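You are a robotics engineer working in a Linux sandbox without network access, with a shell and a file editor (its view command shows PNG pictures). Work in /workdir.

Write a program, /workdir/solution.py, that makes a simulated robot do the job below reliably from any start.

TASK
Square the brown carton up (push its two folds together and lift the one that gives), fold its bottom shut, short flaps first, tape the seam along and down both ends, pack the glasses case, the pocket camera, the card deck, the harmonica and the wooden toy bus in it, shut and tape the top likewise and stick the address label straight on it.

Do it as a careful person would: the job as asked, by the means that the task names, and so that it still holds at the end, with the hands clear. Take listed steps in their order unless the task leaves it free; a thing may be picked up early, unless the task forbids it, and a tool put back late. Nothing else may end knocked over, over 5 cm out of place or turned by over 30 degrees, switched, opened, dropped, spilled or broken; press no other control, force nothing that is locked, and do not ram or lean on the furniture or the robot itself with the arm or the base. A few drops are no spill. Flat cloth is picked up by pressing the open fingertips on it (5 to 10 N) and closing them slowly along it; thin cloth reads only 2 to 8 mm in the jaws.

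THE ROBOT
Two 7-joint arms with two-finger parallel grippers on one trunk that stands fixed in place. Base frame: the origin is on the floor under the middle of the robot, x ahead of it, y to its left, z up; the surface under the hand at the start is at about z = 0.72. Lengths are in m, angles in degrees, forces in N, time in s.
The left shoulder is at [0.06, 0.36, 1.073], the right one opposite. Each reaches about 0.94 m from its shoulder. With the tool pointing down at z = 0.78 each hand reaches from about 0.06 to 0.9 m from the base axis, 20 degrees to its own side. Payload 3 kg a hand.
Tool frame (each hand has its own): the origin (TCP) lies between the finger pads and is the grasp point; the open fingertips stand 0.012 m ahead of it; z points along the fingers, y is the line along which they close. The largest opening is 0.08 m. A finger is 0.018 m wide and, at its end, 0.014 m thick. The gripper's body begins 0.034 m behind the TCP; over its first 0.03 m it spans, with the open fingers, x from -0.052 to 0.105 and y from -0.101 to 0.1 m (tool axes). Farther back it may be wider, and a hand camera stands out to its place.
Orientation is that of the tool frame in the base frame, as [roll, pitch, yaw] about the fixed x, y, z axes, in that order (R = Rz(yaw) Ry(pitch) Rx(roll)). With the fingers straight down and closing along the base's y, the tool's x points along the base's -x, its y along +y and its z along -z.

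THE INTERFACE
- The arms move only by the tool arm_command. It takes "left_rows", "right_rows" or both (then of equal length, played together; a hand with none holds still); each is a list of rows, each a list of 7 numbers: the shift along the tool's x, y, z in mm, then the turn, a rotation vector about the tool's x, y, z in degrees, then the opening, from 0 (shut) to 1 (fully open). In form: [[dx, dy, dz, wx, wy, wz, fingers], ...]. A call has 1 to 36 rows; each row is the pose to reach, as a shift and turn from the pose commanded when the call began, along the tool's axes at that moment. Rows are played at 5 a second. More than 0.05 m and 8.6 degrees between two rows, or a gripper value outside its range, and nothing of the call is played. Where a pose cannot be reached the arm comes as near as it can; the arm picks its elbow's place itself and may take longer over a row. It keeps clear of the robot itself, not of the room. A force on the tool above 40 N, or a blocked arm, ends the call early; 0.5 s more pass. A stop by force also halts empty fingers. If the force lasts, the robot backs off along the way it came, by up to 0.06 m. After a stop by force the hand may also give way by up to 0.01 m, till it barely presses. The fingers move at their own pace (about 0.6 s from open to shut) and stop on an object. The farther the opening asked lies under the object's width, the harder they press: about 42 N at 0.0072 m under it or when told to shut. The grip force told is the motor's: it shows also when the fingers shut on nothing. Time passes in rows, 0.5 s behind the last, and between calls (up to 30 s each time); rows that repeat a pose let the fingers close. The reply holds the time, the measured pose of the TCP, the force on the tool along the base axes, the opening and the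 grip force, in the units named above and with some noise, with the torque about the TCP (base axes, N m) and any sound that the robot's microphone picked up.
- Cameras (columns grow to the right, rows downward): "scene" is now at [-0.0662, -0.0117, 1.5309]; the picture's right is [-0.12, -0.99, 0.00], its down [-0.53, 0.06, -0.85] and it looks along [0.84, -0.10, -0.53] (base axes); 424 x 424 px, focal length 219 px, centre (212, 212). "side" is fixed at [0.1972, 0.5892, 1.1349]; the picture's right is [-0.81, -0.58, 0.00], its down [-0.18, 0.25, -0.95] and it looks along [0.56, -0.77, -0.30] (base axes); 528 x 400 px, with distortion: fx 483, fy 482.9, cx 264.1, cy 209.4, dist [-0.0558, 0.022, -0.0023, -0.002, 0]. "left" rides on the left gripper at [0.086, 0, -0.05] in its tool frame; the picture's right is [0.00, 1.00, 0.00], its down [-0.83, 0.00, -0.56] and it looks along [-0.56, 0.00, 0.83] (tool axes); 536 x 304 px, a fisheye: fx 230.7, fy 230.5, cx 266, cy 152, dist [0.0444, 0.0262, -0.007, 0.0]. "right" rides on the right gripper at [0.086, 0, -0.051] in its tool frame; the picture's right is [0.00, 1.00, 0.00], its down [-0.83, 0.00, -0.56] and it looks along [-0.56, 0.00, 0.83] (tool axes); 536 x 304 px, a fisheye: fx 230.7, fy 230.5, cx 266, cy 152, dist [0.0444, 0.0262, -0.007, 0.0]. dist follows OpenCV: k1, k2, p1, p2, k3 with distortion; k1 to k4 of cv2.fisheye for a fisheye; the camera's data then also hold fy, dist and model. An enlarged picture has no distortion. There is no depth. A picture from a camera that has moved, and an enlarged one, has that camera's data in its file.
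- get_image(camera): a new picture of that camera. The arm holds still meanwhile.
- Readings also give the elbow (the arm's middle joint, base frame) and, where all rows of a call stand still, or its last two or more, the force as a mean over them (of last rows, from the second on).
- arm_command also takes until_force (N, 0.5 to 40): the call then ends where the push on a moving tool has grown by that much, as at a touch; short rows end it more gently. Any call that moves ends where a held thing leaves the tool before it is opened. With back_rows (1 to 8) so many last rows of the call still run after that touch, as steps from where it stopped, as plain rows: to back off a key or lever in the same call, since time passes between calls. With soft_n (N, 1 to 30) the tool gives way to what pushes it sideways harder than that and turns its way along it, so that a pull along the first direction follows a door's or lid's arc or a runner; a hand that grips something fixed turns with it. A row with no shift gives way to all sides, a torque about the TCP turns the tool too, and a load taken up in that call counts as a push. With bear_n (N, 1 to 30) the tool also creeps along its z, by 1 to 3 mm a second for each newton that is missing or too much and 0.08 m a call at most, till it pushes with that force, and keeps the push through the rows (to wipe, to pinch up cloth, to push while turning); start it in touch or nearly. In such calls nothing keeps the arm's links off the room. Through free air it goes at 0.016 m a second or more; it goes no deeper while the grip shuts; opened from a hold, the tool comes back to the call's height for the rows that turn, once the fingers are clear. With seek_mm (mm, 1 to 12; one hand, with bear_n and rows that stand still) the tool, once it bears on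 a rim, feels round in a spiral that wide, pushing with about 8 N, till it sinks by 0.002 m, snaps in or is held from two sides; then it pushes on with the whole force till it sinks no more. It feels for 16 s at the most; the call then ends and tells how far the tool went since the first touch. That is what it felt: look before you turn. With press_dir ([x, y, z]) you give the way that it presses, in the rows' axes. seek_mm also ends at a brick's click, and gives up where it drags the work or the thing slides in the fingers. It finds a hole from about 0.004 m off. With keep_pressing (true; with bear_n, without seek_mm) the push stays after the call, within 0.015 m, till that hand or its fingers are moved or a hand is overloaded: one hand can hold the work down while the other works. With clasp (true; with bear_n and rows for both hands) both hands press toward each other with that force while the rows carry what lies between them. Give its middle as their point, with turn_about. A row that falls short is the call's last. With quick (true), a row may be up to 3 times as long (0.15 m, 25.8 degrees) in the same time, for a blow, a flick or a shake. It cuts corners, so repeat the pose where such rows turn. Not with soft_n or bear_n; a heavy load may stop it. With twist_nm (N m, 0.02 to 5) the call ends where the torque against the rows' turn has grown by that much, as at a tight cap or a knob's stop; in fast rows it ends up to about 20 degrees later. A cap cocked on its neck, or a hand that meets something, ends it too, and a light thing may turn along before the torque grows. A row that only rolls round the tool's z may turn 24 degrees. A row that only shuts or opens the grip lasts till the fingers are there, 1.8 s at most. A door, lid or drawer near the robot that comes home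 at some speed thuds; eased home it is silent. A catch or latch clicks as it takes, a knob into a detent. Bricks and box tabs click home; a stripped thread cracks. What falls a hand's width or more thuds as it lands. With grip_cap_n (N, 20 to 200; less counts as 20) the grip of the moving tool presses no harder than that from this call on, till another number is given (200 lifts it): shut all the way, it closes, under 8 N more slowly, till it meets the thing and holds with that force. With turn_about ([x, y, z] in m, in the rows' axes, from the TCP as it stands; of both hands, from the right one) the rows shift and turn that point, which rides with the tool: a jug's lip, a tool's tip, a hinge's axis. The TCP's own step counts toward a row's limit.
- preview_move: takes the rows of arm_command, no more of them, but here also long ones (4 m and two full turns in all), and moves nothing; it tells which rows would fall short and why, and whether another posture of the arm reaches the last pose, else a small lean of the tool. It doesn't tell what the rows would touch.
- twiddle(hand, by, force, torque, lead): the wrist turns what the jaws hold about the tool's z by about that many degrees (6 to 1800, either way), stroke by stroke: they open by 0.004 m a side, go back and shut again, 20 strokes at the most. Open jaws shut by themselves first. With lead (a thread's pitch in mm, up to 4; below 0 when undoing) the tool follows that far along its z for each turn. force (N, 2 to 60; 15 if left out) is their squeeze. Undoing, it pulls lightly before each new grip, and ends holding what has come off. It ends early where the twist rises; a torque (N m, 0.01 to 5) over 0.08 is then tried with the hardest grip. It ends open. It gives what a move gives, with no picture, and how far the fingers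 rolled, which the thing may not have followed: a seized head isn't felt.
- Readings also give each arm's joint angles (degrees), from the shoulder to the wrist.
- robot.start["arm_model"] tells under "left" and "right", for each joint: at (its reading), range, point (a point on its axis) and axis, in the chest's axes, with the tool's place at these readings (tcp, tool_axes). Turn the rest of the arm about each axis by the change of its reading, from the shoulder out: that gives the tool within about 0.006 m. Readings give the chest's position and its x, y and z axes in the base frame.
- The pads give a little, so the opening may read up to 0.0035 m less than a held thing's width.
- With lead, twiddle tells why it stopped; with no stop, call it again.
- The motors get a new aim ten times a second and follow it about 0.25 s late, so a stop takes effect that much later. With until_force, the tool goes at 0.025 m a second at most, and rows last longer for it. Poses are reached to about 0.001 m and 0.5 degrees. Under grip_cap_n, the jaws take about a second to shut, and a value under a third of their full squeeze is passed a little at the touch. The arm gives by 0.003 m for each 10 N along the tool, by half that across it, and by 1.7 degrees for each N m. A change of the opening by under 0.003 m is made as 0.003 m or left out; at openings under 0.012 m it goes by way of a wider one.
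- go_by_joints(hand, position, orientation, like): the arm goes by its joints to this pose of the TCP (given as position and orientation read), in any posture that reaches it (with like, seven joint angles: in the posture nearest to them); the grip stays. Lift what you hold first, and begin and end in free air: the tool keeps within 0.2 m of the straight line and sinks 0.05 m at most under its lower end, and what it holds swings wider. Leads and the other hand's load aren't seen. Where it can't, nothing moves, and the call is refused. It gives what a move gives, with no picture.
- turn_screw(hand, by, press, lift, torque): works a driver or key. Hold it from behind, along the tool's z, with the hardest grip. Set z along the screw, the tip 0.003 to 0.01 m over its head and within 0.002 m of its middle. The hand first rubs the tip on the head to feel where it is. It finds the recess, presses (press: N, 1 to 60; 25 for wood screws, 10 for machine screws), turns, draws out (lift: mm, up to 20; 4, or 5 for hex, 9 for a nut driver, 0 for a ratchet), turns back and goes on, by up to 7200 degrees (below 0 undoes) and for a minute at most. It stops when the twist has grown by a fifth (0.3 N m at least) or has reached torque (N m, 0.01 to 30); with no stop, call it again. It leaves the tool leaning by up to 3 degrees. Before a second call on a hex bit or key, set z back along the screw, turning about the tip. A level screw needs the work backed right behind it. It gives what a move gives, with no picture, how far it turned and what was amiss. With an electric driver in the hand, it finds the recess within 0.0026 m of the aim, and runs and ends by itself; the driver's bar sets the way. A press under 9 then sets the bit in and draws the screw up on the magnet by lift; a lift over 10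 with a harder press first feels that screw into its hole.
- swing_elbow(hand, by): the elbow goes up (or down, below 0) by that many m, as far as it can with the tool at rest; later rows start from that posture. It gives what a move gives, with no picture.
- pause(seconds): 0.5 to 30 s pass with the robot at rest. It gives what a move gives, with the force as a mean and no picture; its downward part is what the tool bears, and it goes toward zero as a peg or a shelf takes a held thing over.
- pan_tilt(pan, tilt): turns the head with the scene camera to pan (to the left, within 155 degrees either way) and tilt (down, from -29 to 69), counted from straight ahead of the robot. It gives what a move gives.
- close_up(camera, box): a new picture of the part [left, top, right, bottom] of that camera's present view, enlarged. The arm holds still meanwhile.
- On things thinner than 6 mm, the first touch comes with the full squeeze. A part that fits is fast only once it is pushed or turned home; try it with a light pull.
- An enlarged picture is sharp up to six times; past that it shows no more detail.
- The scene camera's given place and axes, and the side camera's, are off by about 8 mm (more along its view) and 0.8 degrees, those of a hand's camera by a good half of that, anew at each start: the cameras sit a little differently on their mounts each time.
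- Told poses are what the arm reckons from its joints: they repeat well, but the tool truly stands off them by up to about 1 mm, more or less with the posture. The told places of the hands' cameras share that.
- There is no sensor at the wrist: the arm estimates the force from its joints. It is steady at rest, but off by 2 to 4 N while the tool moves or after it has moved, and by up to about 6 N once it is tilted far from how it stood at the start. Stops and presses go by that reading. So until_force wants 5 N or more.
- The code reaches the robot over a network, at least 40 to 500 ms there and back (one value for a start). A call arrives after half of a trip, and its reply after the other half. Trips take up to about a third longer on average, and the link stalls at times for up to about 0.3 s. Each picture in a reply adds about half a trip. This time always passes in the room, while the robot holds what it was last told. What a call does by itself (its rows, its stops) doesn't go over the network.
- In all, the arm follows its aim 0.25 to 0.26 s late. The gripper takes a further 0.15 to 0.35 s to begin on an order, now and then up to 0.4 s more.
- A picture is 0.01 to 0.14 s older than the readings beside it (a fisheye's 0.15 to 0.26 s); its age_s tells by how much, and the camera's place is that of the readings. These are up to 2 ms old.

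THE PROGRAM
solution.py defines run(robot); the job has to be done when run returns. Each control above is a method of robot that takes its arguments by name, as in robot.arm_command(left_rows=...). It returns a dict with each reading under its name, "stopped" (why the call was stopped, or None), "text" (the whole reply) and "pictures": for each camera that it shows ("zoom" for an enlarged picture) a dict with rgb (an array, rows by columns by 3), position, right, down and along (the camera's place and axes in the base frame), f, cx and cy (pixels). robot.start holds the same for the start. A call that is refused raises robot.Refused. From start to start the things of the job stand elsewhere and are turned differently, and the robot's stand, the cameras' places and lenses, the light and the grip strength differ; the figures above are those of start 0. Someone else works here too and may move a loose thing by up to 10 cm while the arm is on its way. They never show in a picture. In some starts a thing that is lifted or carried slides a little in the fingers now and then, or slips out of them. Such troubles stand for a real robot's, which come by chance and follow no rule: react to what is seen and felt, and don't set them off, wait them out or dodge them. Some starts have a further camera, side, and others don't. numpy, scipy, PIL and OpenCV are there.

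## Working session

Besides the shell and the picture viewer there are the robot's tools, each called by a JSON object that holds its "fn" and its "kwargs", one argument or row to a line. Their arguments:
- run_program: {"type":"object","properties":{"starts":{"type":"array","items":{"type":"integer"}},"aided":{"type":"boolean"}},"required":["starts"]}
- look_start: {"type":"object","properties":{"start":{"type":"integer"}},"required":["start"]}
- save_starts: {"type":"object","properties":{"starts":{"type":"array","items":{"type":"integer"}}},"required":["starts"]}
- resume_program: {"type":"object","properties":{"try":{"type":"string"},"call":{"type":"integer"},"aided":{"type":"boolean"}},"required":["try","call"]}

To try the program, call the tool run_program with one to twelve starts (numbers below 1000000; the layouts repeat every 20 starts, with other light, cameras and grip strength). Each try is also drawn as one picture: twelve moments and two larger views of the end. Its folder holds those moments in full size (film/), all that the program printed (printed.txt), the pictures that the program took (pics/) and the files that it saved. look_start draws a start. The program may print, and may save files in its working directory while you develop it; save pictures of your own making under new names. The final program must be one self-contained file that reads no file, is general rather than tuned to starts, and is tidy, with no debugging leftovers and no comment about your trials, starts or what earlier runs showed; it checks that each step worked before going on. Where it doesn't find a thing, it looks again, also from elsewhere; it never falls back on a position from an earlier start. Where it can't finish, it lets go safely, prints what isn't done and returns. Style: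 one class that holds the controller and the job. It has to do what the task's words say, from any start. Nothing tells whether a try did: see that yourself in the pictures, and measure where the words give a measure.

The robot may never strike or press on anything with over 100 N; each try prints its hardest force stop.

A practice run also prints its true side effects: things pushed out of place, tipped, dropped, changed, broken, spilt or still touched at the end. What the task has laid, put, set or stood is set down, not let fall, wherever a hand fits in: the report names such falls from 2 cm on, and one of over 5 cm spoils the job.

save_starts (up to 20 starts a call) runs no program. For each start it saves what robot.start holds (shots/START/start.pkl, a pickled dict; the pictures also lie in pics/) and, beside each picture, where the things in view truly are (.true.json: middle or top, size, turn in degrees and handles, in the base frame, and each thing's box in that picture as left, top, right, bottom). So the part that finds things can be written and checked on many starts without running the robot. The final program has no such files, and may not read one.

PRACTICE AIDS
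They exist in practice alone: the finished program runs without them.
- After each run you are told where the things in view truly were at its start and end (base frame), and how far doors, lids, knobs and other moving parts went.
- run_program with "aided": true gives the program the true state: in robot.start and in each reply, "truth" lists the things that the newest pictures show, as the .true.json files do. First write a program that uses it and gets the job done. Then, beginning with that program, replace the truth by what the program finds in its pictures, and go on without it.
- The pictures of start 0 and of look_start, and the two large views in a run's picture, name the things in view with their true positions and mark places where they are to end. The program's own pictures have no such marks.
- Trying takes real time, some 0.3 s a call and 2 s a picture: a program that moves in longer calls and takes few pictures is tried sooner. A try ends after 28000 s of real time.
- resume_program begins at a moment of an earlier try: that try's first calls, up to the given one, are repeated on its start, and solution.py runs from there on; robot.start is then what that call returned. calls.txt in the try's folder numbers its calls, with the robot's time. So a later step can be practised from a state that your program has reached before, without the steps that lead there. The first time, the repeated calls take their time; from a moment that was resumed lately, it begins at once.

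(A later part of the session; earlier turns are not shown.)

```bash
cd /workdir && sed -n 1,420p w/src/d_job.py
```

```text
# --------------------------------------------------------------------------------------------- job

class CartonJob:
    """Drives both arms through the job and looks at the work before and after each step."""

    def __init__(self, robot):
        self.robot, self.reading, self.sounds = robot, robot.start, []
        self.pose = {hand: self.measured(hand) for hand in HANDS}
        self.camera_error = {camera: np.zeros(6) for camera in CAMERAS}
        self.scene = self.board = self.carton = None
        self.floor, self.form, self.places, self.packed = 0.72, "lying", {}, []
        self.gun_slide, self.roller = 0.0, np.zeros(4)

    def steps(self):
        return [("find the work", self.survey),
                ("square the carton up", self.square_up),
                ("stand it bottom up", self.stand_up),
                ("fold the short bottom flaps", self.fold_short_flaps),
                ("turn it for taping", lambda: self.turn_to(TAPE_PLACE)),
                ("fold the long bottom flaps", self.fold_long_flaps),
                ("tape the bottom", self.tape_seam),
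                ("set it upright", self.turn_over),
                ("spread its long flaps", self.spread_long_flaps),
                ("turn it for packing", lambda: self.turn_to(PACK_PLACE)),
                *[("pack the " + name, lambda name=name: self.pack(name)) for name in GOODS],
                ("fold the short top flaps", self.fold_short_flaps),
                ("turn it for taping", lambda: self.turn_to(TAPE_PLACE)),
                ("fold the long top flaps", self.fold_long_flaps),
                ("tape the top", self.tape_seam),
                ("stick the label on", self.stick_label),
                ("take the hands away", self.park)]

    def run(self):
        steps = self.steps()
        for number, (_, step) in enumerate(steps):
            try:
                step()
            except (RuntimeError, self.robot.Refused) as trouble:
                print("Gave up (%s). Not done: %s." % (trouble, "; ".join(name for name, _ in steps[number:])))
                self.back_off()
                return
        print("The carton is packed, taped and labelled.")

    def until(self, done, act, look=None, tries=3):
        """Act and look till the work is done; an attempt that meets trouble is broken off."""
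        reason = "it didn't work"
        for _ in range(tries):
            if done():
                return
            try:
                act()
            except RuntimeError as trouble:
                reason = trouble
                print("Trying again:", trouble)
                self.back_off()
            (look or self.see_carton)()
        if not done():
            raise RuntimeError(reason)

    # Motion. A pose is the TCP's position, the tool's axes and the opening from 0 to 1.

    def measured(self, hand):
        turn = Rotation.from_euler("xyz", self.reading[hand + "_orientation"], degrees=True).as_matrix()
        return np.array(self.reading[hand + "_position"], float), turn, min(1.0, self.gap(hand) / 0.08)

    def gap(self, hand):
        return self.reading[hand + "_finger_gap"]

    def force(self, hand):
        return np.array(self.reading[hand + "_contact_force"], float)

    def wait(self, seconds=0.5):
        self.reading = self.robot.pause(seconds=seconds)

    def move(self, left=None, right=None, step=0.04, turn=8.0, **options):
        """Run one hand or both together to a pose or through a list of poses, by so much a row at most."""
        tables = {hand: np.array([np.r_[p, split_turn(hand, axes), opening] for p, axes, opening in
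                                  [self.pose[hand], *(keys if isinstance(keys, list) else [keys])]])
                  for hand, keys in zip(HANDS, (left, right)) if keys is not None}
        change = np.diff(np.array(list(tables.values())), axis=1)
        counts = np.maximum(np.linalg.norm(change[..., :3], axis=-1) / step,
                            (np.linalg.norm(change[..., 3:6], axis=-1) + np.abs(change[..., 6])) / turn).max(0)
        counts = np.maximum(np.ceil(counts - 1e-6), 1).astype(int)
        paths = {hand: [(row[:3], join_turn(row[3:7]), end[7]) for start, end, n in zip(table, table[1:], counts)
                        for row in np.linspace(start, end, n + 1)[1:]] for hand, table in tables.items()}
        for first in range(0, counts.sum(), 36):
            self.play({hand: path[first:first + 36] for hand, path in paths.items()}, options)

    def play(self, paths, options):
        """One arm command. Raises RuntimeError where it is stopped or falls short."""
        rows = {}
        for hand, path in paths.items():
            origin, axes, _ = self.pose[hand]
            rows[hand + "_rows"] = [np.r_[(p - origin) @ axes * 1000, Rotation.from_matrix(axes.T @ turn).as_rotvec(
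                degrees=True), opening].tolist() for p, turn, opening in path]
        self.reading = self.robot.arm_command(**rows, **options)
        lines = self.reading["text"].split("\n")
        self.sounds += [word.strip(",.;") for line in lines if line.startswith("heard") for word in line.split()]
        trouble = self.reading["stopped"] or next((line for line in lines if "short by" in line), None)
        for hand, path in paths.items():
            self.pose[hand] = (*self.measured(hand)[:2], path[0][2]) if trouble else path[-1]
        if trouble:
            raise RuntimeError(trouble)

    def move_together(self, pairs, **options):
        """Run both hands through a list of pairs of poses."""
        self.move([pair[0] for pair in pairs], [pair[1] for pair in pairs], **options)

    def move_hand(self, hand, keys, **options):
        self.move(**{hand: keys}, **options)

    def shift(self, hand, by, **options):
        self.move_hand(hand, moved(self.pose[hand], by), **options)

    def set_fingers(self, hand, opening, rows=4, **options):
        self.move_hand(hand, [moved(self.pose[hand], opening=opening)] * rows, **options)

    def lower(self, hand, pose, slack=0.012):
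        """Set a load down: go slowly toward a pose, and stop a little short of it if the load is borne there."""
        try:
            self.move_hand(hand, pose, step=0.005, until_force=7)
        except RuntimeError:
            if np.linalg.norm(self.pose[hand][0] - pose[0]) > slack:
                raise

    def raise_elbow(self, hand):
        """The elbows drift aside as the arms work; on top they keep the forearms clear of the flaps."""
        joints = np.array(self.reading[hand + "_joint angles"], float)
        if abs(joints[2]) > 10:
            position, turn, _ = self.pose[hand]
            like = joints + joints[2] * np.array([cos(joints[1]), 0, -1, 0, sin(joints[1]), 0, 0])
            self.reading = self.robot.go_by_joints(hand=hand, position=position.tolist(), like=like.tolist(),
                                                   orientation=Rotation.from_matrix(turn).as_euler("xyz", True).tolist())

    def bear_down(self, hand, pose, force):
        """Press down with a force, from a pose that about touches; returns how far under it the hand ends."""
        self.move_hand(hand, moved(pose, UP * 0.008), step=0.01)
        free, depth = self.force(hand)[2], 0.001
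        for _ in range(5):
            self.move_hand(hand, moved(pose, UP * -depth), step=0.003)
            missing = force + free - self.force(hand)[2]
            if abs(missing) < 1.5:
                break
            depth += np.clip(missing / 2800, -0.003, 0.003)
        return (pose[0] - self.pose[hand][0])[2]

    def settle(self):
        """Come to rest in free air, and make sure that the hands are where they are thought to be."""
        self.wait()
        for hand in HANDS:
            (position, turn, opening), (found, found_turn, _) = self.pose[hand], self.measured(hand)
            twist = np.degrees(Rotation.from_matrix(turn.T @ found_turn).magnitude())
            if np.linalg.norm(self.force(hand)) < 8 and (np.linalg.norm(found - position) > 0.003 or twist > 1.5):
                self.pose[hand] = found, found_turn, opening

    def parked(self, hand):
        return np.array([0.54, -0.18 + 0.46 * SIDE[hand], 1.1]), rz(-30 * SIDE[hand]) @ DOWN, 1.0

    def park(self):
        self.move(*map(self.parked, HANDS))

    def back_off(self):
        """Ease the fingers open, draw each hand back along its own axis and lift it."""
        for hand in HANDS:
            for stage in range(3):
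                position, turn, opening = self.pose[hand]
                target = [(position, turn, min(1.0, self.gap(hand) / 0.08 + 0.12)),
                          (position - turn[:, 2] * 0.04, turn, opening),
                          (at(position, max(position[2], self.carton_top() + 0.06)), turn, opening)][stage]
                try:
                    self.move_hand(hand, [target] * 3, step=0.02)
                except (RuntimeError, self.robot.Refused):
                    pass

    # Looking.

    def look(self, camera, centre=None, size=None):
        """A calibrated view, without the hands; the scene camera's is enlarged to a size about a centre."""
        if centre is None:
            picture = self.robot.get_image(camera=camera)["pictures"][camera]
        else:
            half = size / 2 * self.scene["focal"][0] / np.linalg.norm(centre - self.scene["eye"])
            box = np.clip(np.tile(project(self.scene, centre), 2) + [-half, -half, half, half], 0,
                          min(self.scene["green"].shape))
            picture = self.robot.close_up(camera=camera, box=[int(v) for v in box])["pictures"]["zoom"]
        view = corrected(make_view(camera, picture), self.camera_error[camera])
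        for hand in HANDS:
            position, turn, opening = self.measured(hand)
            view["blind"] += placed(hand_solids(opening)[:3 if hand == camera else None], position, turn)
            if camera == "scene":
                elbow = np.array(self.reading[hand + "_elbow"])
                forearm = stretch(hand, position, turn)[1] - elbow
                view["blind"] += placed([block(0.15, 0.15, -0.05, 0.45, bevel=0.04)], elbow, frame(forearm, UP))
        return view

    def survey(self):
        """Find the board, calibrate the cameras on it and on the flat carton, and find the other things."""
        self.move(*[(at(self.pose[hand][0], 1.08), self.pose[hand][1], 1.0) for hand in HANDS])
        self.move(*[moved(self.parked(hand), [0, 0.08 * SIDE[hand], -0.05]) for hand in HANDS])
        for pan in (-14, 15, -45):
            self.reading = self.robot.pan_tilt(pan=pan, tilt=42)
            self.wait()
            self.scene = self.look("scene")
            views = [self.look("scene", at(0.76 * heading(pan), self.floor), 1.25)]
            self.board = find_board(views, self.floor)
            if self.board is not None:
                break
        else:
            raise RuntimeError("no work board in sight")
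        for x, left, right, z, yaw, tilt in ((0.66, 0.31, -0.24, 1.0, 0, 12), (0.72, 0.33, -0.29, 0.99, -80, 5),
                                             (0.65, 0.31, -0.27, 0.94, 0, 32), (0.69, 0.25, -0.25, 0.98, 75, 18)):
            self.move(*[(np.array([x, self.board[1] + y, z]), grasp_turn(yaw * SIDE[hand], tilt), 1.0)
                        for hand, y in zip(HANDS, (left, right))])
            self.settle()
            views += [self.look(hand) for hand in HANDS]
        self.study(views)

    def study(self, views):
        self.board, self.floor, self.carton, self.camera_error, share = calibrate(views, self.board, self.floor)
        views = [corrected(view, self.camera_error[view["camera"]]) for view in views[1:]]
        for name in [*GOODS, "tape gun", "label"]:
            self.find(name, views, self.board, (0.26, 0.55))

    def find(self, name, views, centre, reach):
        place = find_thing(views, name, centre, reach, self.floor, self.carton_solids())
        if place is not None:
            self.places[name] = place
        return place is not None

    def carton_solids(self):
        return carton_body(self.form, self.carton, self.floor)

    def carton_top(self):
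        return self.floor + (2 * WALL_SHORT if self.form == "lying" else MIDDLE[self.form] + CREASE_LONG + FLAP)

    def crease(self, height=CREASE_LONG):
        """The point over the carton's middle that is level with its upper creases."""
        return at(self.carton, self.floor + MIDDLE[self.form] + height)

    def viewpoint(self, hand):
        return at(self.carton, self.carton_top() + 0.1) + [-0.02, 0.17 * SIDE[hand], 0], rz(-90 * SIDE[hand]) @ DOWN, 1.0

    def see_carton(self):
        """Look at the carton with both hands and the head, and bring its form and values up to date."""
        self.move(*map(self.viewpoint, HANDS))
        for hand in HANDS:
            self.raise_elbow(hand)
        self.settle()
        views = [self.look(hand) for hand in HANDS] + [self.look("scene", at(self.carton, self.floor + 0.1), 0.56)]
        self.judge_carton(views)
        return views

    def judge_carton(self, views):
        raise NotImplementedError

    def near(self, place, distance=0.025, angle=7):
        return np.linalg.norm(self.carton[:2] - place[:2]) < distance and abs(wrap(self.carton[2] - place[2])) < angle

    def face(self, direction):
        """Of the two ways along the carton, reckon with the one nearer to a direction."""
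        if cos(self.carton[2] - direction) < 0:
            self.carton[4:] = np.roll(self.carton[4:], 2)
        self.carton[2] = wrap(self.carton[2], direction)
        return heading(self.carton[2]), heading(self.carton[2] + 90)

    # Squaring up and turning over.

    def square_up(self):
        self.see_carton()
        self.until(lambda: self.carton[3] > 78, self.push_folds)

    def push_folds(self):
        """Push the two folds together, lift the right one, and bend the walls past square for a while."""
        corner, axes = self.carton[3], rz(self.carton[2])
        table = np.array([(2, 31, 0, 0, 0, 0), (5, 28, 0, 0, 0, 0), (10, 22, 1, 0, 0, 0), (17, 18, 2, 0, 0, 3),
                          (25, 14, 3, 0.008, 0, 8), (35, 11, 3, 0.025, 0, 16), (45, 10, 3, 0.045, 8, 25),
                          (55, 10, 3, 0.065, 16, 33), (65, 11, 3, 0.085, 25, 40), (75, 12, 3, 0.095, 32, 44),
                          (86, 12, 3, 0.095, 35, 45)])
        first = [np.interp(corner, table[:, 0], column) for column in table.T]
        fold = at(self.carton, 0) + axes @ [-0.037, HALF_LONG + HALF_SHORT * cos(corner) + first[3], 0]

        def fingers(angle, push, lift, slide, left_lean, right_lean):
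            """Both shut hands at a corner angle, with a push along the short wall and a lift across it."""
            force = np.array([0, push * cos(angle) + lift * sin(angle), lift * cos(angle) - push * sin(angle)])
            left_turn, right_turn = rx(-left_lean) @ rz(-90) @ DOWN, rx(-right_lean) @ rz(90) @ DOWN
            stop = force[1] * np.interp(angle, [25, 35, 86], [1, 0.6, 0.3]) / 1800
            left = np.array([0, 0.009 + 0.004 * sin(2 * left_lean) - stop,
                             0.012 * cos(left_lean) + 0.009 * sin(left_lean) + np.interp(angle, [25, 50], [0.002, 0.006])])
            right = (np.array([0, -2 * (HALF_LONG + HALF_SHORT * cos(angle)), CARD + 2 * HALF_SHORT * sin(angle)])
                     + right_turn @ [0.009 + 0.003 * sin(min(angle, 90)), 0, -0.0045] + force / [1800, 1800, 3000])
            return [(at(fold, self.floor) + axes @ (p - [0, slide, 0]), axes @ turn, 0.0)
                    for p, turn in ((left, left_turn), (right, right_turn))]

        def beside():
            return [moved(pose, axes @ [0, 0.011 * SIDE[hand], 0])
                    for hand, pose in zip(HANDS, fingers(corner, 0, 0, *first[3:]))]

        self.move(*[moved(pose, UP * 0.05) for pose in beside()])
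        self.move(*[moved(pose, UP * 0.003) for pose in beside()], step=0.01, until_force=12)
        if corner < 5:
            self.move(*[[moved(pose, UP * -0.005)] * 3 for pose in beside()], step=0.002)
            self.touch_floor()
        self.move(*beside())
        self.move(*fingers(*first), step=0.0025)
        rest = table[table[:, 0] > corner + 1]
        self.move_together([fingers(*row) for row in tween([first, *rest], 36 * len(rest) // 10)])
        self.move(right=[fingers(angle, 13, 3, *table[-1, 3:])[1] for angle in (88, 90, 92)])
        self.move(left=[moved(self.pose["left"], by) for by in ([0, 0.025, 0.02], [0, 0.04, 0.06], [0, 0.2, 0.18])])
        self.move(right=[fingers(angle, np.interp(angle, [92, 100, 120, 135], [13, 11, 6, 2]), 3, *table[-1, 3:])[1]
                         for angle in range(93, 136, 2)])
        self.wait(30)
        self.move(right=[fingers(angle, 0, 0, *table[-1, 3:])[1] for angle in range(130, 79, -5)])
        self.shift("right", [0, -0.03, 0.04])
        self.carton[:2], self.carton[3] = (fold + axes @ [0.037, -table[-1, 3] - HALF_LONG, 0])[:2], 88

    def touch_floor(self):
        """Take the board's height from the fingertips that are pressed on it."""
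        felt = [self.measured(hand)[0][2] - 0.012 for hand in HANDS if self.force(hand)[2] > 4]
        if felt:
            self.floor = float(np.mean(felt))

    def roll(self, direction, half, height, angles, place, form):
        """Clasp the carton between the open hands, roll it about the line between them and set it down."""
        def clasp(centre, direction, angle, standoff):
            slope, poses = 12 * np.clip(cos(angle) / cos(45), -1, 1), []
            spoke = about(heading(direction), angle) @ -UP
            for hand in HANDS:
                inward = -SIDE[hand] * heading(direction)
                reach = half + standoff + 0.012 * cos(slope) + 0.009 * sin(slope)
                poses.append((centre - inward * reach, frame(inward * cos(slope) + spoke * sin(slope),
                                                             inward * sin(slope) - spoke * cos(slope)), 0.9))
            return poses

        first, last = angles
        start, lifted, squeeze = at(self.carton, self.floor + height), self.floor + 0.191, -0.0065
        middle = HALF_SHORT + CARD if self.form == "lying" else MIDDLE[self.form]
        final = wrap(place[2], 90, 90)
        end = at(place, self.floor + MIDDLE[form] + 0.001) + about(heading(final), last - first) @ UP * (height - middle)
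        self.move_together([clasp(at(start, lifted + 0.08), direction, max(first, -90), 0.06),
                            clasp(at(start, lifted + 0.01), direction, first, 0.04)])
        self.move(*clasp(start, direction, first, 0.02), step=0.02)
        self.move(*clasp(start, direction, first, squeeze), step=0.004)
        self.wait()
        if min(self.force(hand) @ heading(direction) * SIDE[hand] for hand in HANDS) < 4:
            raise RuntimeError("the carton is not between the hands")
        self.move(*clasp(at(start, lifted), direction, first, squeeze), step=0.02)
        self.move_together([clasp(at(row, lifted), *row[2:], squeeze) for row in tween(
            [(*start[:2], direction, first), (*end[:2], final, last)], (last - first) // 6)], turn=8.5)
        self.move(*clasp(end + UP * 0.007, final, last, squeeze), step=0.02)
        self.move(*clasp(end, final, last, squeeze), step=0.002)
        self.move(*clasp(end, final, last, 0.02), step=0.006)
        self.form, self.carton = form, np.r_[place, self.carton[3], 0, 0, 0, 0]
        self.move(*clasp(at(end, self.carton_top() + 0.04), final, last, 0.06))

    def stand_up(self):
        self.until(lambda: self.form == "inverted",
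                   lambda: self.roll(self.carton[2] + 90, WALL_LONG + CARD / 2, 0.111, (-45, 45), FOLD_PLACE, "inverted"))

    def turn_over(self):
        self.see_carton()
        self.face(0)
        self.until(lambda: self.form == "upright",
                   lambda: self.roll((self.carton[2] + FLIP_PLACE[2]) / 2 + 90, WALL_SHORT + CARD / 2, 0.111, (-180, 0), FLIP_PLACE, "upright"))

    def turn_to(self, place):
        self.until(lambda: self.near(place), lambda: self.swing(place))

    def swing(self, place):
        """Pinch a standing flap and carry the carton round by it, or drag it when it is packed."""
        by_long = self.carton[[5, 7]].max() > 45
        side = wrap(self.carton[2] + 90, 240) if by_long else wrap(self.carton[2], 120)
        turned = wrap(place[2] - self.carton[2])
        radius, height = (WALL_SHORT, CREASE_LONG) if by_long else (WALL_LONG, CREASE_SHORT)
        fold = self.carton[4 + round((side - self.carton[2] - 90) / 90) % 4]
        lift = 0.0 if self.packed else 0.04 if self.form == "inverted" else 0.012
        start, end = self.crease(height), at(place, self.crease(height)[2])

        def pinch(part, opening, fold=0.0, raised=0.0):
            direction = side + turned * part
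            position = (start + (end - start) * part + heading(direction) * (radius - 0.065 * sin(fold))
                        + UP * (0.065 * cos(fold) + raised))
            return position, rz(direction - (270 if by_long else 90)) @ DOWN, opening

        wide = 0.45 + abs(fold) / 140
        self.move(self.parked("left"), pinch(0, wide, fold, 0.08))
        self.move(right=pinch(0, wide, fold), step=0.02, until_force=10)
        self.move(right=[pinch(0, wide + (0.25 - wide) * part, fold * (1 - part)) for part in np.linspace(0, 1, 9)])
        self.set_fingers("right", 0.0, 5, grip_cap_n=20)
        self.move(right=pinch(0, 0.0, 0, lift), step=0.012)
        self.move(right=[pinch(part, 0.0, 0, lift) for part in np.linspace(0, 1, 19)])
        self.move(right=pinch(1, 0.0), step=0.007)
        self.move(right=[pinch(1, 0.2)] * 3 + [pinch(1, 0.2 + 0.05 * k, fold * k / 6) for k in range(1, 7)])
        self.shift("right", UP * 0.06)
        self.carton[:3] = *place[:2], self.carton[2] + turned

    # Flaps.

    def fold_short_flaps(self):
        self.until(lambda: self.carton[[5, 7]].min() > 72, self.press_short_flaps)

    def press_short_flaps(self):
        """One finger of each hand folds a short flap and holds it well inside, so that it stays down."""
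        along, across = self.face(90)

        def fingers(inward, height):
            poses = []
            for hand in HANDS:
                out = along * SIDE[hand]
                turn = frame(-out * sin(15) - UP * cos(15),
                             across * cos(15) + (out * cos(15) - UP * sin(15)) * sin(15))
                tip = self.crease(CREASE_SHORT) + out * (HALF_LONG - inward) + UP * height - across * 0.005
                poses.append((tip - turn @ [0, -0.047 * np.sign(turn[:, 1] @ out), 0.012], turn, 1.0))
            return poses

        self.move(*fingers(-0.04, 0.12))
        self.move(*fingers(-0.025, 0.058), step=0.02, until_force=10)
        self.move_together([fingers(*row) for row in tween(
            [(-0.025, 0.058), (-0.012, 0.056), (0.002, 0.055), (0.017, 0.05), (0.028, 0.04), (0.034, 0.028),
```

```bash
cd /workdir && sed -n 420,815p w/src/d_job.py
```

```text
            [(-0.025, 0.058), (-0.012, 0.056), (0.002, 0.055), (0.017, 0.05), (0.028, 0.04), (0.034, 0.028),
             (0.038, 0.014), (0.038, 0.002), (0.038, -0.008)], 16)])
        self.move_together([fingers(0.037, -0.025), fingers(0.0315, -0.0345)], step=0.0035)
        self.wait(30 if self.packed else 15)
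        self.move(*fingers(0.03, 0.11), step=0.03)
        self.carton[[5, 7]] = 85

    def spread_long_flaps(self):
        self.until(lambda: self.carton[[4, 6]].max() < -22, self.bend_long_flaps)

    def bend_long_flaps(self):
        """Bend the long flaps outward by their edges, to make room for the hand."""
        along, across = self.face(0)

        def fingers(angle, standoff=0.0):
            poses = []
            for hand in HANDS:
                out, turn = across * SIDE[hand], grasp_turn(self.carton[2] + 90 * SIDE[hand], 55)
                edge = (self.crease() - along * 0.03 * SIDE[hand] + out * (HALF_SHORT + FLAP * sin(angle))
                        + UP * FLAP * cos(angle))
                poses.append((edge + turn @ [0.009 + standoff, 0, 0.005], turn, 0.0))
            return poses

        start = max(-self.carton[[4, 6]].max(), 0)
        self.move(*[moved(pose, UP * 0.04) for pose in fingers(start, 0.015)])
        self.move_together([fingers(start, 0.015)] + [fingers(angle) for angle in np.linspace(start, 68, 13)])
        self.wait()
        self.move_together([fingers(angle, 0.003) for angle in range(68, 15, -10)] + [fingers(15, 0.03)])
        self.carton[[4, 6]] = -36

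    def fold_long_flaps(self):
        self.until(lambda: self.carton[[4, 6]].min() > 82, self.press_long_flaps, self.see_held_carton)

    def press_long_flaps(self):
        """Fold both long flaps at once; the left hand ends astride the seam and holds them shut."""
        along, across = self.face(0)
        turns = {"left": grasp_turn(self.carton[2] + 135, 45), "right": grasp_turn(self.carton[2] + 115, -48)}

        def finger(hand, offset, radius, angle, press, opening=0.0):
            out = across * SIDE[hand]
            normal = out * cos(angle) + UP * sin(angle)
            point = (self.crease() + along * offset + out * (WALL_SHORT - radius * sin(angle))
                     + UP * radius * cos(angle) + normal * CARD / 2)
            return touching(point, normal, turns[hand], press, opening)

        def fingers(angle, press):
            return (finger("left", -0.045, 0.068, angle, press),
                    finger("right", -0.035, np.interp(angle, [50, 90], [0.068, 0.045]), angle, press))

        start = min(self.carton[[4, 6]].min() - 4, 0)
        self.move(*[moved(pose, UP * 0.11) for pose in fingers(start, -0.022)])
        self.move(*fingers(start, -0.022), step=0.02)
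        self.move_together([fingers(angle, np.interp(angle, [-20, 0, 30, 80, 90], [-0.006, 0, 0.002, 0.002, 0.004]))
                            for angle in np.linspace(start, 90, int((90 - start) / 4))])
        self.move(left=[finger("left", -0.045 - 0.006 * k, 0.068 + 0.0027 * k, 90, 0.004, 0.125 * k) for k in range(1, 6)])
        self.shift("right", [0, -0.03, 0.05])
        self.shift("left", UP * -0.007)
        self.carton[4:] = 90

    def far_viewpoint(self):
        along, across = self.face(0)
        return self.crease() + along * 0.13 - across * 0.1 + UP * 0.1, rz(self.carton[2] + 160) @ DOWN, 1.0

    def see_held_carton(self):
        """Look at the carton with the right hand from two places while the left holds it."""
        if self.force("left")[2] < 5:
            return self.see_carton()
        views = []
        for pose in (moved(self.viewpoint("right"), [-0.02, -0.02, -0.05]), self.far_viewpoint()):
            self.move(right=pose)
            self.wait()
            views.append(self.look("right"))
        views += [self.look("left"), self.look("scene", at(self.carton, self.floor + 0.1), 0.56)]
        self.judge_carton(views)
        return views

    # Tape.

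    def tape_seam(self):
        home = self.take_gun()
        try:
            self.draw_tape()
        finally:
            self.put_gun_back(home)
        self.check_tape()

    def take_gun(self):
        """Take the tape gun by its handle, and return the pose in which it lay."""
        def grip():
            place = self.places["tape gun"]
            return at(place, self.floor + GUN_GRIP_HEIGHT) + heading(place[2]) * GUN_GRIP, grasp_turn(place[2], -20), 0.7

        for _ in range(4):
            self.move(right=(at(self.places["tape gun"], 1.02) + [0.05, 0.0, 0], grasp_turn(65, 12), 1.0))
            self.approach("right", "tape gun", grip, 0.12)
            try:
                self.move(right=moved(grip(), UP * 0.012), step=0.02, until_force=10)
                self.move(right=grip(), step=0.003)
                self.set_fingers("right", 0.0, 6, grip_cap_n=200)
                self.shift("right", UP * 0.04, step=0.01)
                if 0.015 < self.gap("right") < 0.03:
                    return grip()
            except RuntimeError as trouble:
                print("Trying again:", trouble)
            self.move(right=[moved(grip(), UP * 0.01), moved(grip(), UP * 0.12)], step=0.02)
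        raise RuntimeError("no hold on the tape gun")

    def gun_pose(self, along, height, tilt, strain=0.0, aside=0.0):
        """The right hand's pose with the roller so far toward the robot from the top's middle, and so high.

        With a strain the hand turns on by that angle, so that the jaws spring the roller against a wall.
        """
        travel = -heading(self.carton[2])
        handle, blade = travel * sin(tilt) - UP * cos(tilt), -travel * cos(tilt) - UP * sin(tilt)
        gun = np.column_stack([handle, blade, np.cross(handle, blade)])
        roller = self.crease(CREASE_LONG + CARD / 2) + travel * along + UP * height + [0, -aside, 0]
        return roller - gun @ GUN_ROLLER - handle * self.gun_slide, gun @ grasp_turn(-strain, -20), 0.0

    def roll_gun(self, *keys, step=0.006):
        """Move the roller on through keys of gun_pose."""
        poses = []
        for key in np.array(keys):
            change = key - self.roller
            count = int(np.ceil(max(np.hypot(*change[:2]) / step, abs(change[2:].sum()) / 3, 1)))
            poses += [self.gun_pose(*row) for row in tween([self.roller, key], count)]
            self.roller = key
        self.move(right=poses)

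    def draw_tape(self):
        """Roll one strip up the far end, along the seam and down the near end, where it is cut."""
        along, across = self.face(0)
        self.gun_slide, self.roller = 0.0, np.array([-0.145, 0.03, 0, 0])
        tail, tilt, strain = -0.0425 if self.packed else -0.05, 20, 0
        while tilt > 8 and stretch("right", *self.gun_pose(-0.135, tail, tilt, 3)[:2])[0] > 0.708:
            tilt -= 1
        self.move(right=[moved(self.pose["right"], [-0.02, 0.02, 0.2]), self.gun_pose(-0.13, 0.08, -25, 0, 0.15),
                         self.gun_pose(*self.roller)])
        self.see_gun()
        self.roll_gun((-0.135, tail, tilt, 0), step=0.015)
        self.sounds.clear()
        self.roll_gun((-0.119, tail, tilt, 0), step=0.003)
        while "rip" not in self.sounds and strain < 8:
            strain += 2
            self.roll_gun((-0.119, tail, tilt, strain))
        self.roll_gun((-0.119, tail, tilt, strain + 4), (-0.119, -0.006, tilt, strain + 4))
        self.roll_gun((-0.124, -0.006, tilt, 0), (-0.125, 0.012, tilt - 5, 0), (-0.108, 0.021, -10, 0))
        self.gun_slide = 0.0035 - self.bear_down("right", self.gun_pose(-0.108, 0.0115, -10), 9)
        self.roller[1] = 0.008
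        self.roll_gun((-0.01, 0.008, -10, 0))
        self.see_gun()
        hold = touching(self.crease(CREASE_LONG + CARD / 2) + across * 0.055, UP, grasp_turn(self.carton[2] + 95, 50),
                        opening=0.9)
        self.move(left=[moved(self.pose["left"], UP * 0.03), moved(hold, UP * 0.02)])
        self.bear_down("left", hold, 18)
        self.roll_gun((0.07, 0.008, -15, 0), (0.106, 0.008, -25, 0))
        self.roll_gun((0.112, 0.014, -45, 0), (0.126, 0.012, -62, 0), (0.131, 0, -68, 0), (0.13, -0.007, -70, 0))
        self.roll_gun((0.121, -0.007, -70, 0), (0.121, -0.007, -70, -5), step=0.003)
        self.roll_gun((0.121, tail, -70, -5))
        self.roll_gun((0.124, tail, -70, 0), (0.135, tail, -68, 0))
        self.roll_gun((0.135, 0.03, -55, 0), (0.13, 0.09, -35, 0), step=0.02)
        self.see_gun()
        self.move(right=self.gun_pose(0.08, 0.09, -35, 0, 0.15))
        self.move(left=[moved(hold, [0, 0.03, 0.05]), self.parked("left")])

    def see_gun(self):
        self.wait()
        return self.look("scene", self.pose["right"][0] - UP * 0.1, 0.4)

    def put_gun_back(self, home):
        self.move(right=[moved(home, [-0.02, 0.02, 0.24], 0.0), moved(home, UP * 0.1, 0.0)])
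        self.move(right=moved(home, UP * 0.025, 0.0), step=0.02)
        self.lower("right", moved(home, UP * 0.001, 0.0), 0.02)
        self.set_fingers("right", 0.7)
        self.move(right=[moved(home, [-0.02, 0, 0.12]), moved(home, [-0.02, 0.1, 0.27])])

    def check_tape(self):
        self.move(right=self.far_viewpoint())
        self.wait()
        return [self.look("right"), self.look("scene", self.crease(0.03), 0.32)]

    # The goods.

    def obstacles(self, but):
        return self.carton_solids() + [solid for name, place in self.places.items() if name != but
                                       for solid in obstacle(name, place, self.floor)]

    def approach(self, hand, name, grasp, distance):
        """Look for a thing from here, then from just before its grasp, till it is found where it was."""
        earlier = None
        for _ in range(4):
            self.wait()
            view, before = self.look(hand), self.places[name]
            if not self.find(name, [view], before, 0.22):
                self.search(name)
                view = None
            elif earlier and np.linalg.norm(self.places[name][:2] - before[:2]) < 0.012:
                self.find(name, [earlier, view], before, 0.1)
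                return
            earlier = view
            pose = grasp()
            self.move_hand(hand, moved(pose, -pose[1][:, 2] * distance / 2 + UP * distance / 2))
        raise RuntimeError("the %s is not where it was seen" % name)

    def search(self, name):
        raise RuntimeError("the %s is not in sight" % name)

    def plan_grasp(self, hand, name, place, obstacles):
        """The most upright and central grasp that is in reach and clear of everything, or None."""
        good = GOODS[name]
        opening = min(1.0, (good["size"][1] + 0.03) / 0.08)
        solids, target = hand_solids(opening), sum(thing_bodies(name, place, self.floor), [])
        points, corners, options = edge_points(solids), edge_points(target), []
        choices = {"left": ([15, 0, 30, 38, 45, 52, -20], range(-24, 25, 6), [0, 0.1, 0.2, 0.3]),
                   "right": ([15], [0], [0])}[hand]
        for flip, lean, tilt, skew, offset in product((0, 180), {0, 4, -4, 8, -8, good["lean"], -good["lean"]}, *choices):
            direction = wrap(place[2], 90 * SIDE[hand]) + flip
            turn = grasp_turn(direction + skew, tilt, lean)
            height = max(good["grasp"], 0.003 - (points @ turn[2]).min())
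            position = at(place, self.floor + height) + heading(direction) * offset * good["size"][0]
            length = max(stretch(hand, position + UP * rise, turn)[0] for rise in (0, 0.07))
            if length < 0.7145 and abs(split_turn(hand, turn)[3] + 30 * SIDE[hand]) < 155:
                options.append((abs(lean) + abs(tilt - 15) / 4 + abs(skew) / 2 + flip / 60 + 50 * offset
                                + 600 * max(length - 0.695, 0), position, turn))
        best, least = None, np.inf
        for cost, position, turn in sorted(options, key=lambda option: option[0]):
            if cost < least and clearance(stretch(hand, position, turn)[1][None], obstacles) > 0.075:
                room = min(clearance(corners, placed(solids, position, turn)),
                           *[clearance(points @ turn.T + position + UP * rise, obstacles + target)
                             for rise in (0, 0.03, 0.07)])
                cost += 2500 * max(0.006 - room, 0)
                if room > 0 and cost < least:
                    best, least = (position, turn, opening), cost
        return best

    def pick(self, hand, name):
        """Grasp one of the goods and lift it; returns the grasp's pose."""
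        def grasp():
            pose = self.plan_grasp(hand, name, self.places[name], self.obstacles(name))
            if pose is None:
                raise RuntimeError("no clear grasp on the " + name)
            return pose

        pose = grasp()
        self.move_hand(hand, within_reach(hand, (at(pose[0], self.floor + 0.26), pose[1], 1.0)))
        self.approach(hand, name, grasp, 0.11)
        pose = grasp()
        self.move_hand(hand, moved(pose, UP * 0.055))
        self.move_hand(hand, pose, step=0.01, until_force=10)
        self.set_fingers(hand, 0.0, 7, grip_cap_n=20)
        self.shift(hand, UP * 0.06, step=0.012)
        if abs(self.gap(hand) - GOODS[name]["size"][1]) > 0.012:
            self.move_hand(hand, moved(pose, UP * 0.002, 0.0), step=0.012, until_force=10)
            raise RuntimeError("no proper hold on the " + name)
        return pose

    def bring_over(self, name):
        """The left hand sets a thing down where the right hand can take it."""
        obstacles, width = self.obstacles(name), GOODS[name]["size"][1]
        front = self.board[0] - self.board[3] / 2 + width / 2 + 0.008
        spots = [np.array([front + x, y, 90.0]) for x in np.arange(0, 0.2, 0.01) for y in np.arange(0.0, 0.2, 0.01)]
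        for spot in sorted(spots, key=lambda spot: np.hypot(spot[0] - 0.58, spot[1] - 0.09)):
            if (clearance(edge_points(obstacle(name, spot, self.floor + 0.002)), obstacles) > 0.02
                    and self.plan_grasp("right", name, spot, obstacles)):
                break
        else:
            raise RuntimeError("no room to hand the %s over" % name)
        position, turn, opening = self.pick("left", name)
        swing = rz(wrap(spot[2] - np.degrees(np.arctan2(turn[1, 1], turn[0, 1])) + 90))
        end = at(spot, position[2] + 0.001) + swing @ at(position[:2] - self.places[name][:2], 0), swing @ turn, 0.0
        self.move(left=moved(end, UP * 0.06))
        self.move(left=moved(end, UP * 0.03), step=0.012)
        self.lower("left", end, 0.02)
        self.set_fingers("left", opening)
        self.shift("left", UP * 0.08)
        self.places[name] = spot

    def pack(self, name):
        def attempt():
            if not self.plan_grasp("right", name, self.places[name], self.obstacles(name)):
                self.move(right=self.parked("right"))
                self.bring_over(name)
            self.move(left=moved(self.parked("left"), [0, 0.16, -0.08]))
            self.lay_in(name, self.pick("right", name)[0][2] - self.floor)

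        self.until(lambda: name in self.packed, attempt, tries=5)

    def lay_in(self, name, grasp_height):
        """Lay the held thing across the carton; those that lie at its ends are tipped in and pushed home."""
        good, along = GOODS[name], self.face(90)[0]
        tip, laid = good["tip"], good["laid"] + grasp_height - good["grasp"]

        def inside(lean, height, opening, offset=0.0):
            position = self.crease(CARD / 2 - CREASE_SHORT) + along * (offset - 0.0785 * sin(lean)) + UP * height
            return position, rz(self.carton[2] - 90) @ rx(-lean) @ ry(15) @ DOWN, opening

        self.shift("right", UP * 0.03)
        self.see_held(name)
        self.move(right=[(at(self.pose["right"][0], inside(0, 0.25, 0)[0][2]), *self.pose["right"][1:]),
                         inside(0, 0.25, 0.0), inside(0, 0.2, 0.0)])
        self.raise_elbow("right")
        self.move(right=inside(0, max(laid + 0.015, 0.08), 0.0), step=0.015, until_force=12)
        self.move(right=inside(tip, laid + 0.015, 0.0), step=0.012, turn=4)
        self.lower("right", inside(tip, laid, 0.0))
        opening = min(1.0, (self.gap("right") + 0.013) / 0.08)
        self.set_fingers("right", opening)
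        self.packed.append(name)
        del self.places[name]
        self.move(right=inside(tip, laid + 0.035, opening), step=0.015)
        if tip:
            end = -np.sign(tip)
            self.move(right=[inside(0, 0.085, opening)] + [inside(0, 0.085, 0.0)] * 3 + [inside(11 * end, 0.06, 0.0)])
            self.move(right=inside(11 * end, 0.031, 0.0), step=0.008)
            self.move(right=[inside(11 * end * (1 - k), 0.031, k, 0.002 * end * k) for k in np.linspace(0.1, 1, 10)])
            self.move(right=[inside(0, 0.031, 1.0, 0.002 * end), inside(0, 0.085, 0.8)])
        self.move(right=inside(0, 0.16, 0.8), step=0.025)
        self.see_inside()
        self.move(right=inside(0, 0.25, 1.0))

    def see_held(self, name):
        self.wait()
        return self.look("right")

    def see_inside(self):
        self.wait()
        return self.look("right")

    # The label.

    def stick_label(self):
        self.see_carton()
        self.peel_label()
        self.lay_label()
        self.check_label()

    def label_pose(self, hinge, direction, angle, gap, depth=0.019):
        """The right hand with its lower finger under the label's end, bent up by an angle about a hinge."""
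        turn = rz(direction) @ ry(-33) @ rz(90) @ DOWN
        edge = (hinge + (UP * sin(angle) - heading(direction) * cos(angle)) * LABEL_LENGTH / 3
                - heading(direction + 90) * LABEL_PINCH)
        return edge + turn[:, 2] * (depth - 0.012) + turn[:, 1] * np.sign(turn[2, 1]) * gap / 2, turn, gap / 0.08

    def peel_label(self):
        """Get a finger under the label's free end, bend it up, pinch it and lift the label off."""
        def pose(angle=0.0, gap=0.04):
            place = self.places["label"]
            hinge = at(place, self.floor + LABEL_HEIGHT) - heading(place[2]) * (LABEL_LENGTH / 6)
            return self.label_pose(hinge, place[2], angle, gap, 0.017)

        self.move(self.parked("left"), (at(self.places["label"], 1.0) - [0.03, 0, 0], grasp_turn(45, 8), 1.0))
        self.approach("right", "label", pose, 0.12)
        back = heading(self.places["label"][2]) * -0.012
        self.move(right=moved(pose(), back + UP * 0.04))
        self.move(right=moved(pose(), back - UP * 0.004), step=0.01, until_force=10)
        self.move(right=moved(pose(), UP * -0.004), step=0.004)
        self.move(right=[pose(angle, np.interp(angle, [0, 30, 57], [0.04, 0.025, 0.013]))
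                         for angle in np.linspace(0, 57, 11)])
        self.move(right=[pose(57, gap) for gap in (0.009, 0.005, 0.002, 0, 0, 0, 0)], grip_cap_n=20)
        self.shift("right", UP * 0.04, step=0.005)
        self.shift("right", [-0.03, 0, 0.12], step=0.012)

    def lay_label(self):
        """Lay the label along one top flap, far end first, and press it down all over."""
        along, across = self.face(0)
        direction = self.carton[2]
        centre = self.crease(CREASE_LONG + CARD / 2) - along * 0.025 + across * 0.04

        def pose(angle, gap=0.0):
            hinge = (centre + along * LABEL_LENGTH / 2 + UP * 0.001
                     + (UP * sin(angle) - along * cos(angle)) * LABEL_LENGTH * 2 / 3)
            return self.label_pose(hinge, direction, 57, gap)

        def finger(offset, aside, lean):
            return touching(centre + along * offset + across * aside, UP, grasp_turn(direction + 95, lean))

        self.move(right=moved(pose(65), UP * 0.04))
        self.see_held("label")
        self.move(right=moved(pose(65), UP * 0.01), step=0.01)
        self.move(right=[pose(angle) for angle in np.linspace(65, 0, 15)])
        hold = finger(0.047, 0.022, 65)
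        self.move(left=[moved(hold, across * 0.08 + UP * 0.1), moved(hold, UP * 0.02)])
        self.bear_down("left", hold, 7)
        self.move(right=[pose(0, gap) for gap in (0.013, 0.013, 0.013, 0.02, 0.02)])
        self.shift("right", self.pose["right"][1][:, 2] * -0.04, step=0.004)
        self.move(right=[moved(self.pose["right"], [0, -0.1, 0.08]), self.parked("right")])
        for offset in (0.038, 0.0, -0.038):
            press = finger(offset, 0.0, 45)
            self.move(left=[moved(self.pose["left"], UP * 0.025), moved(press, UP * 0.025)])
            self.bear_down("left", press, 9)
        self.shift("left", UP * 0.06)

    def check_label(self):
        self.see_carton()


def run(robot):
    CartonJob(robot).run()
```

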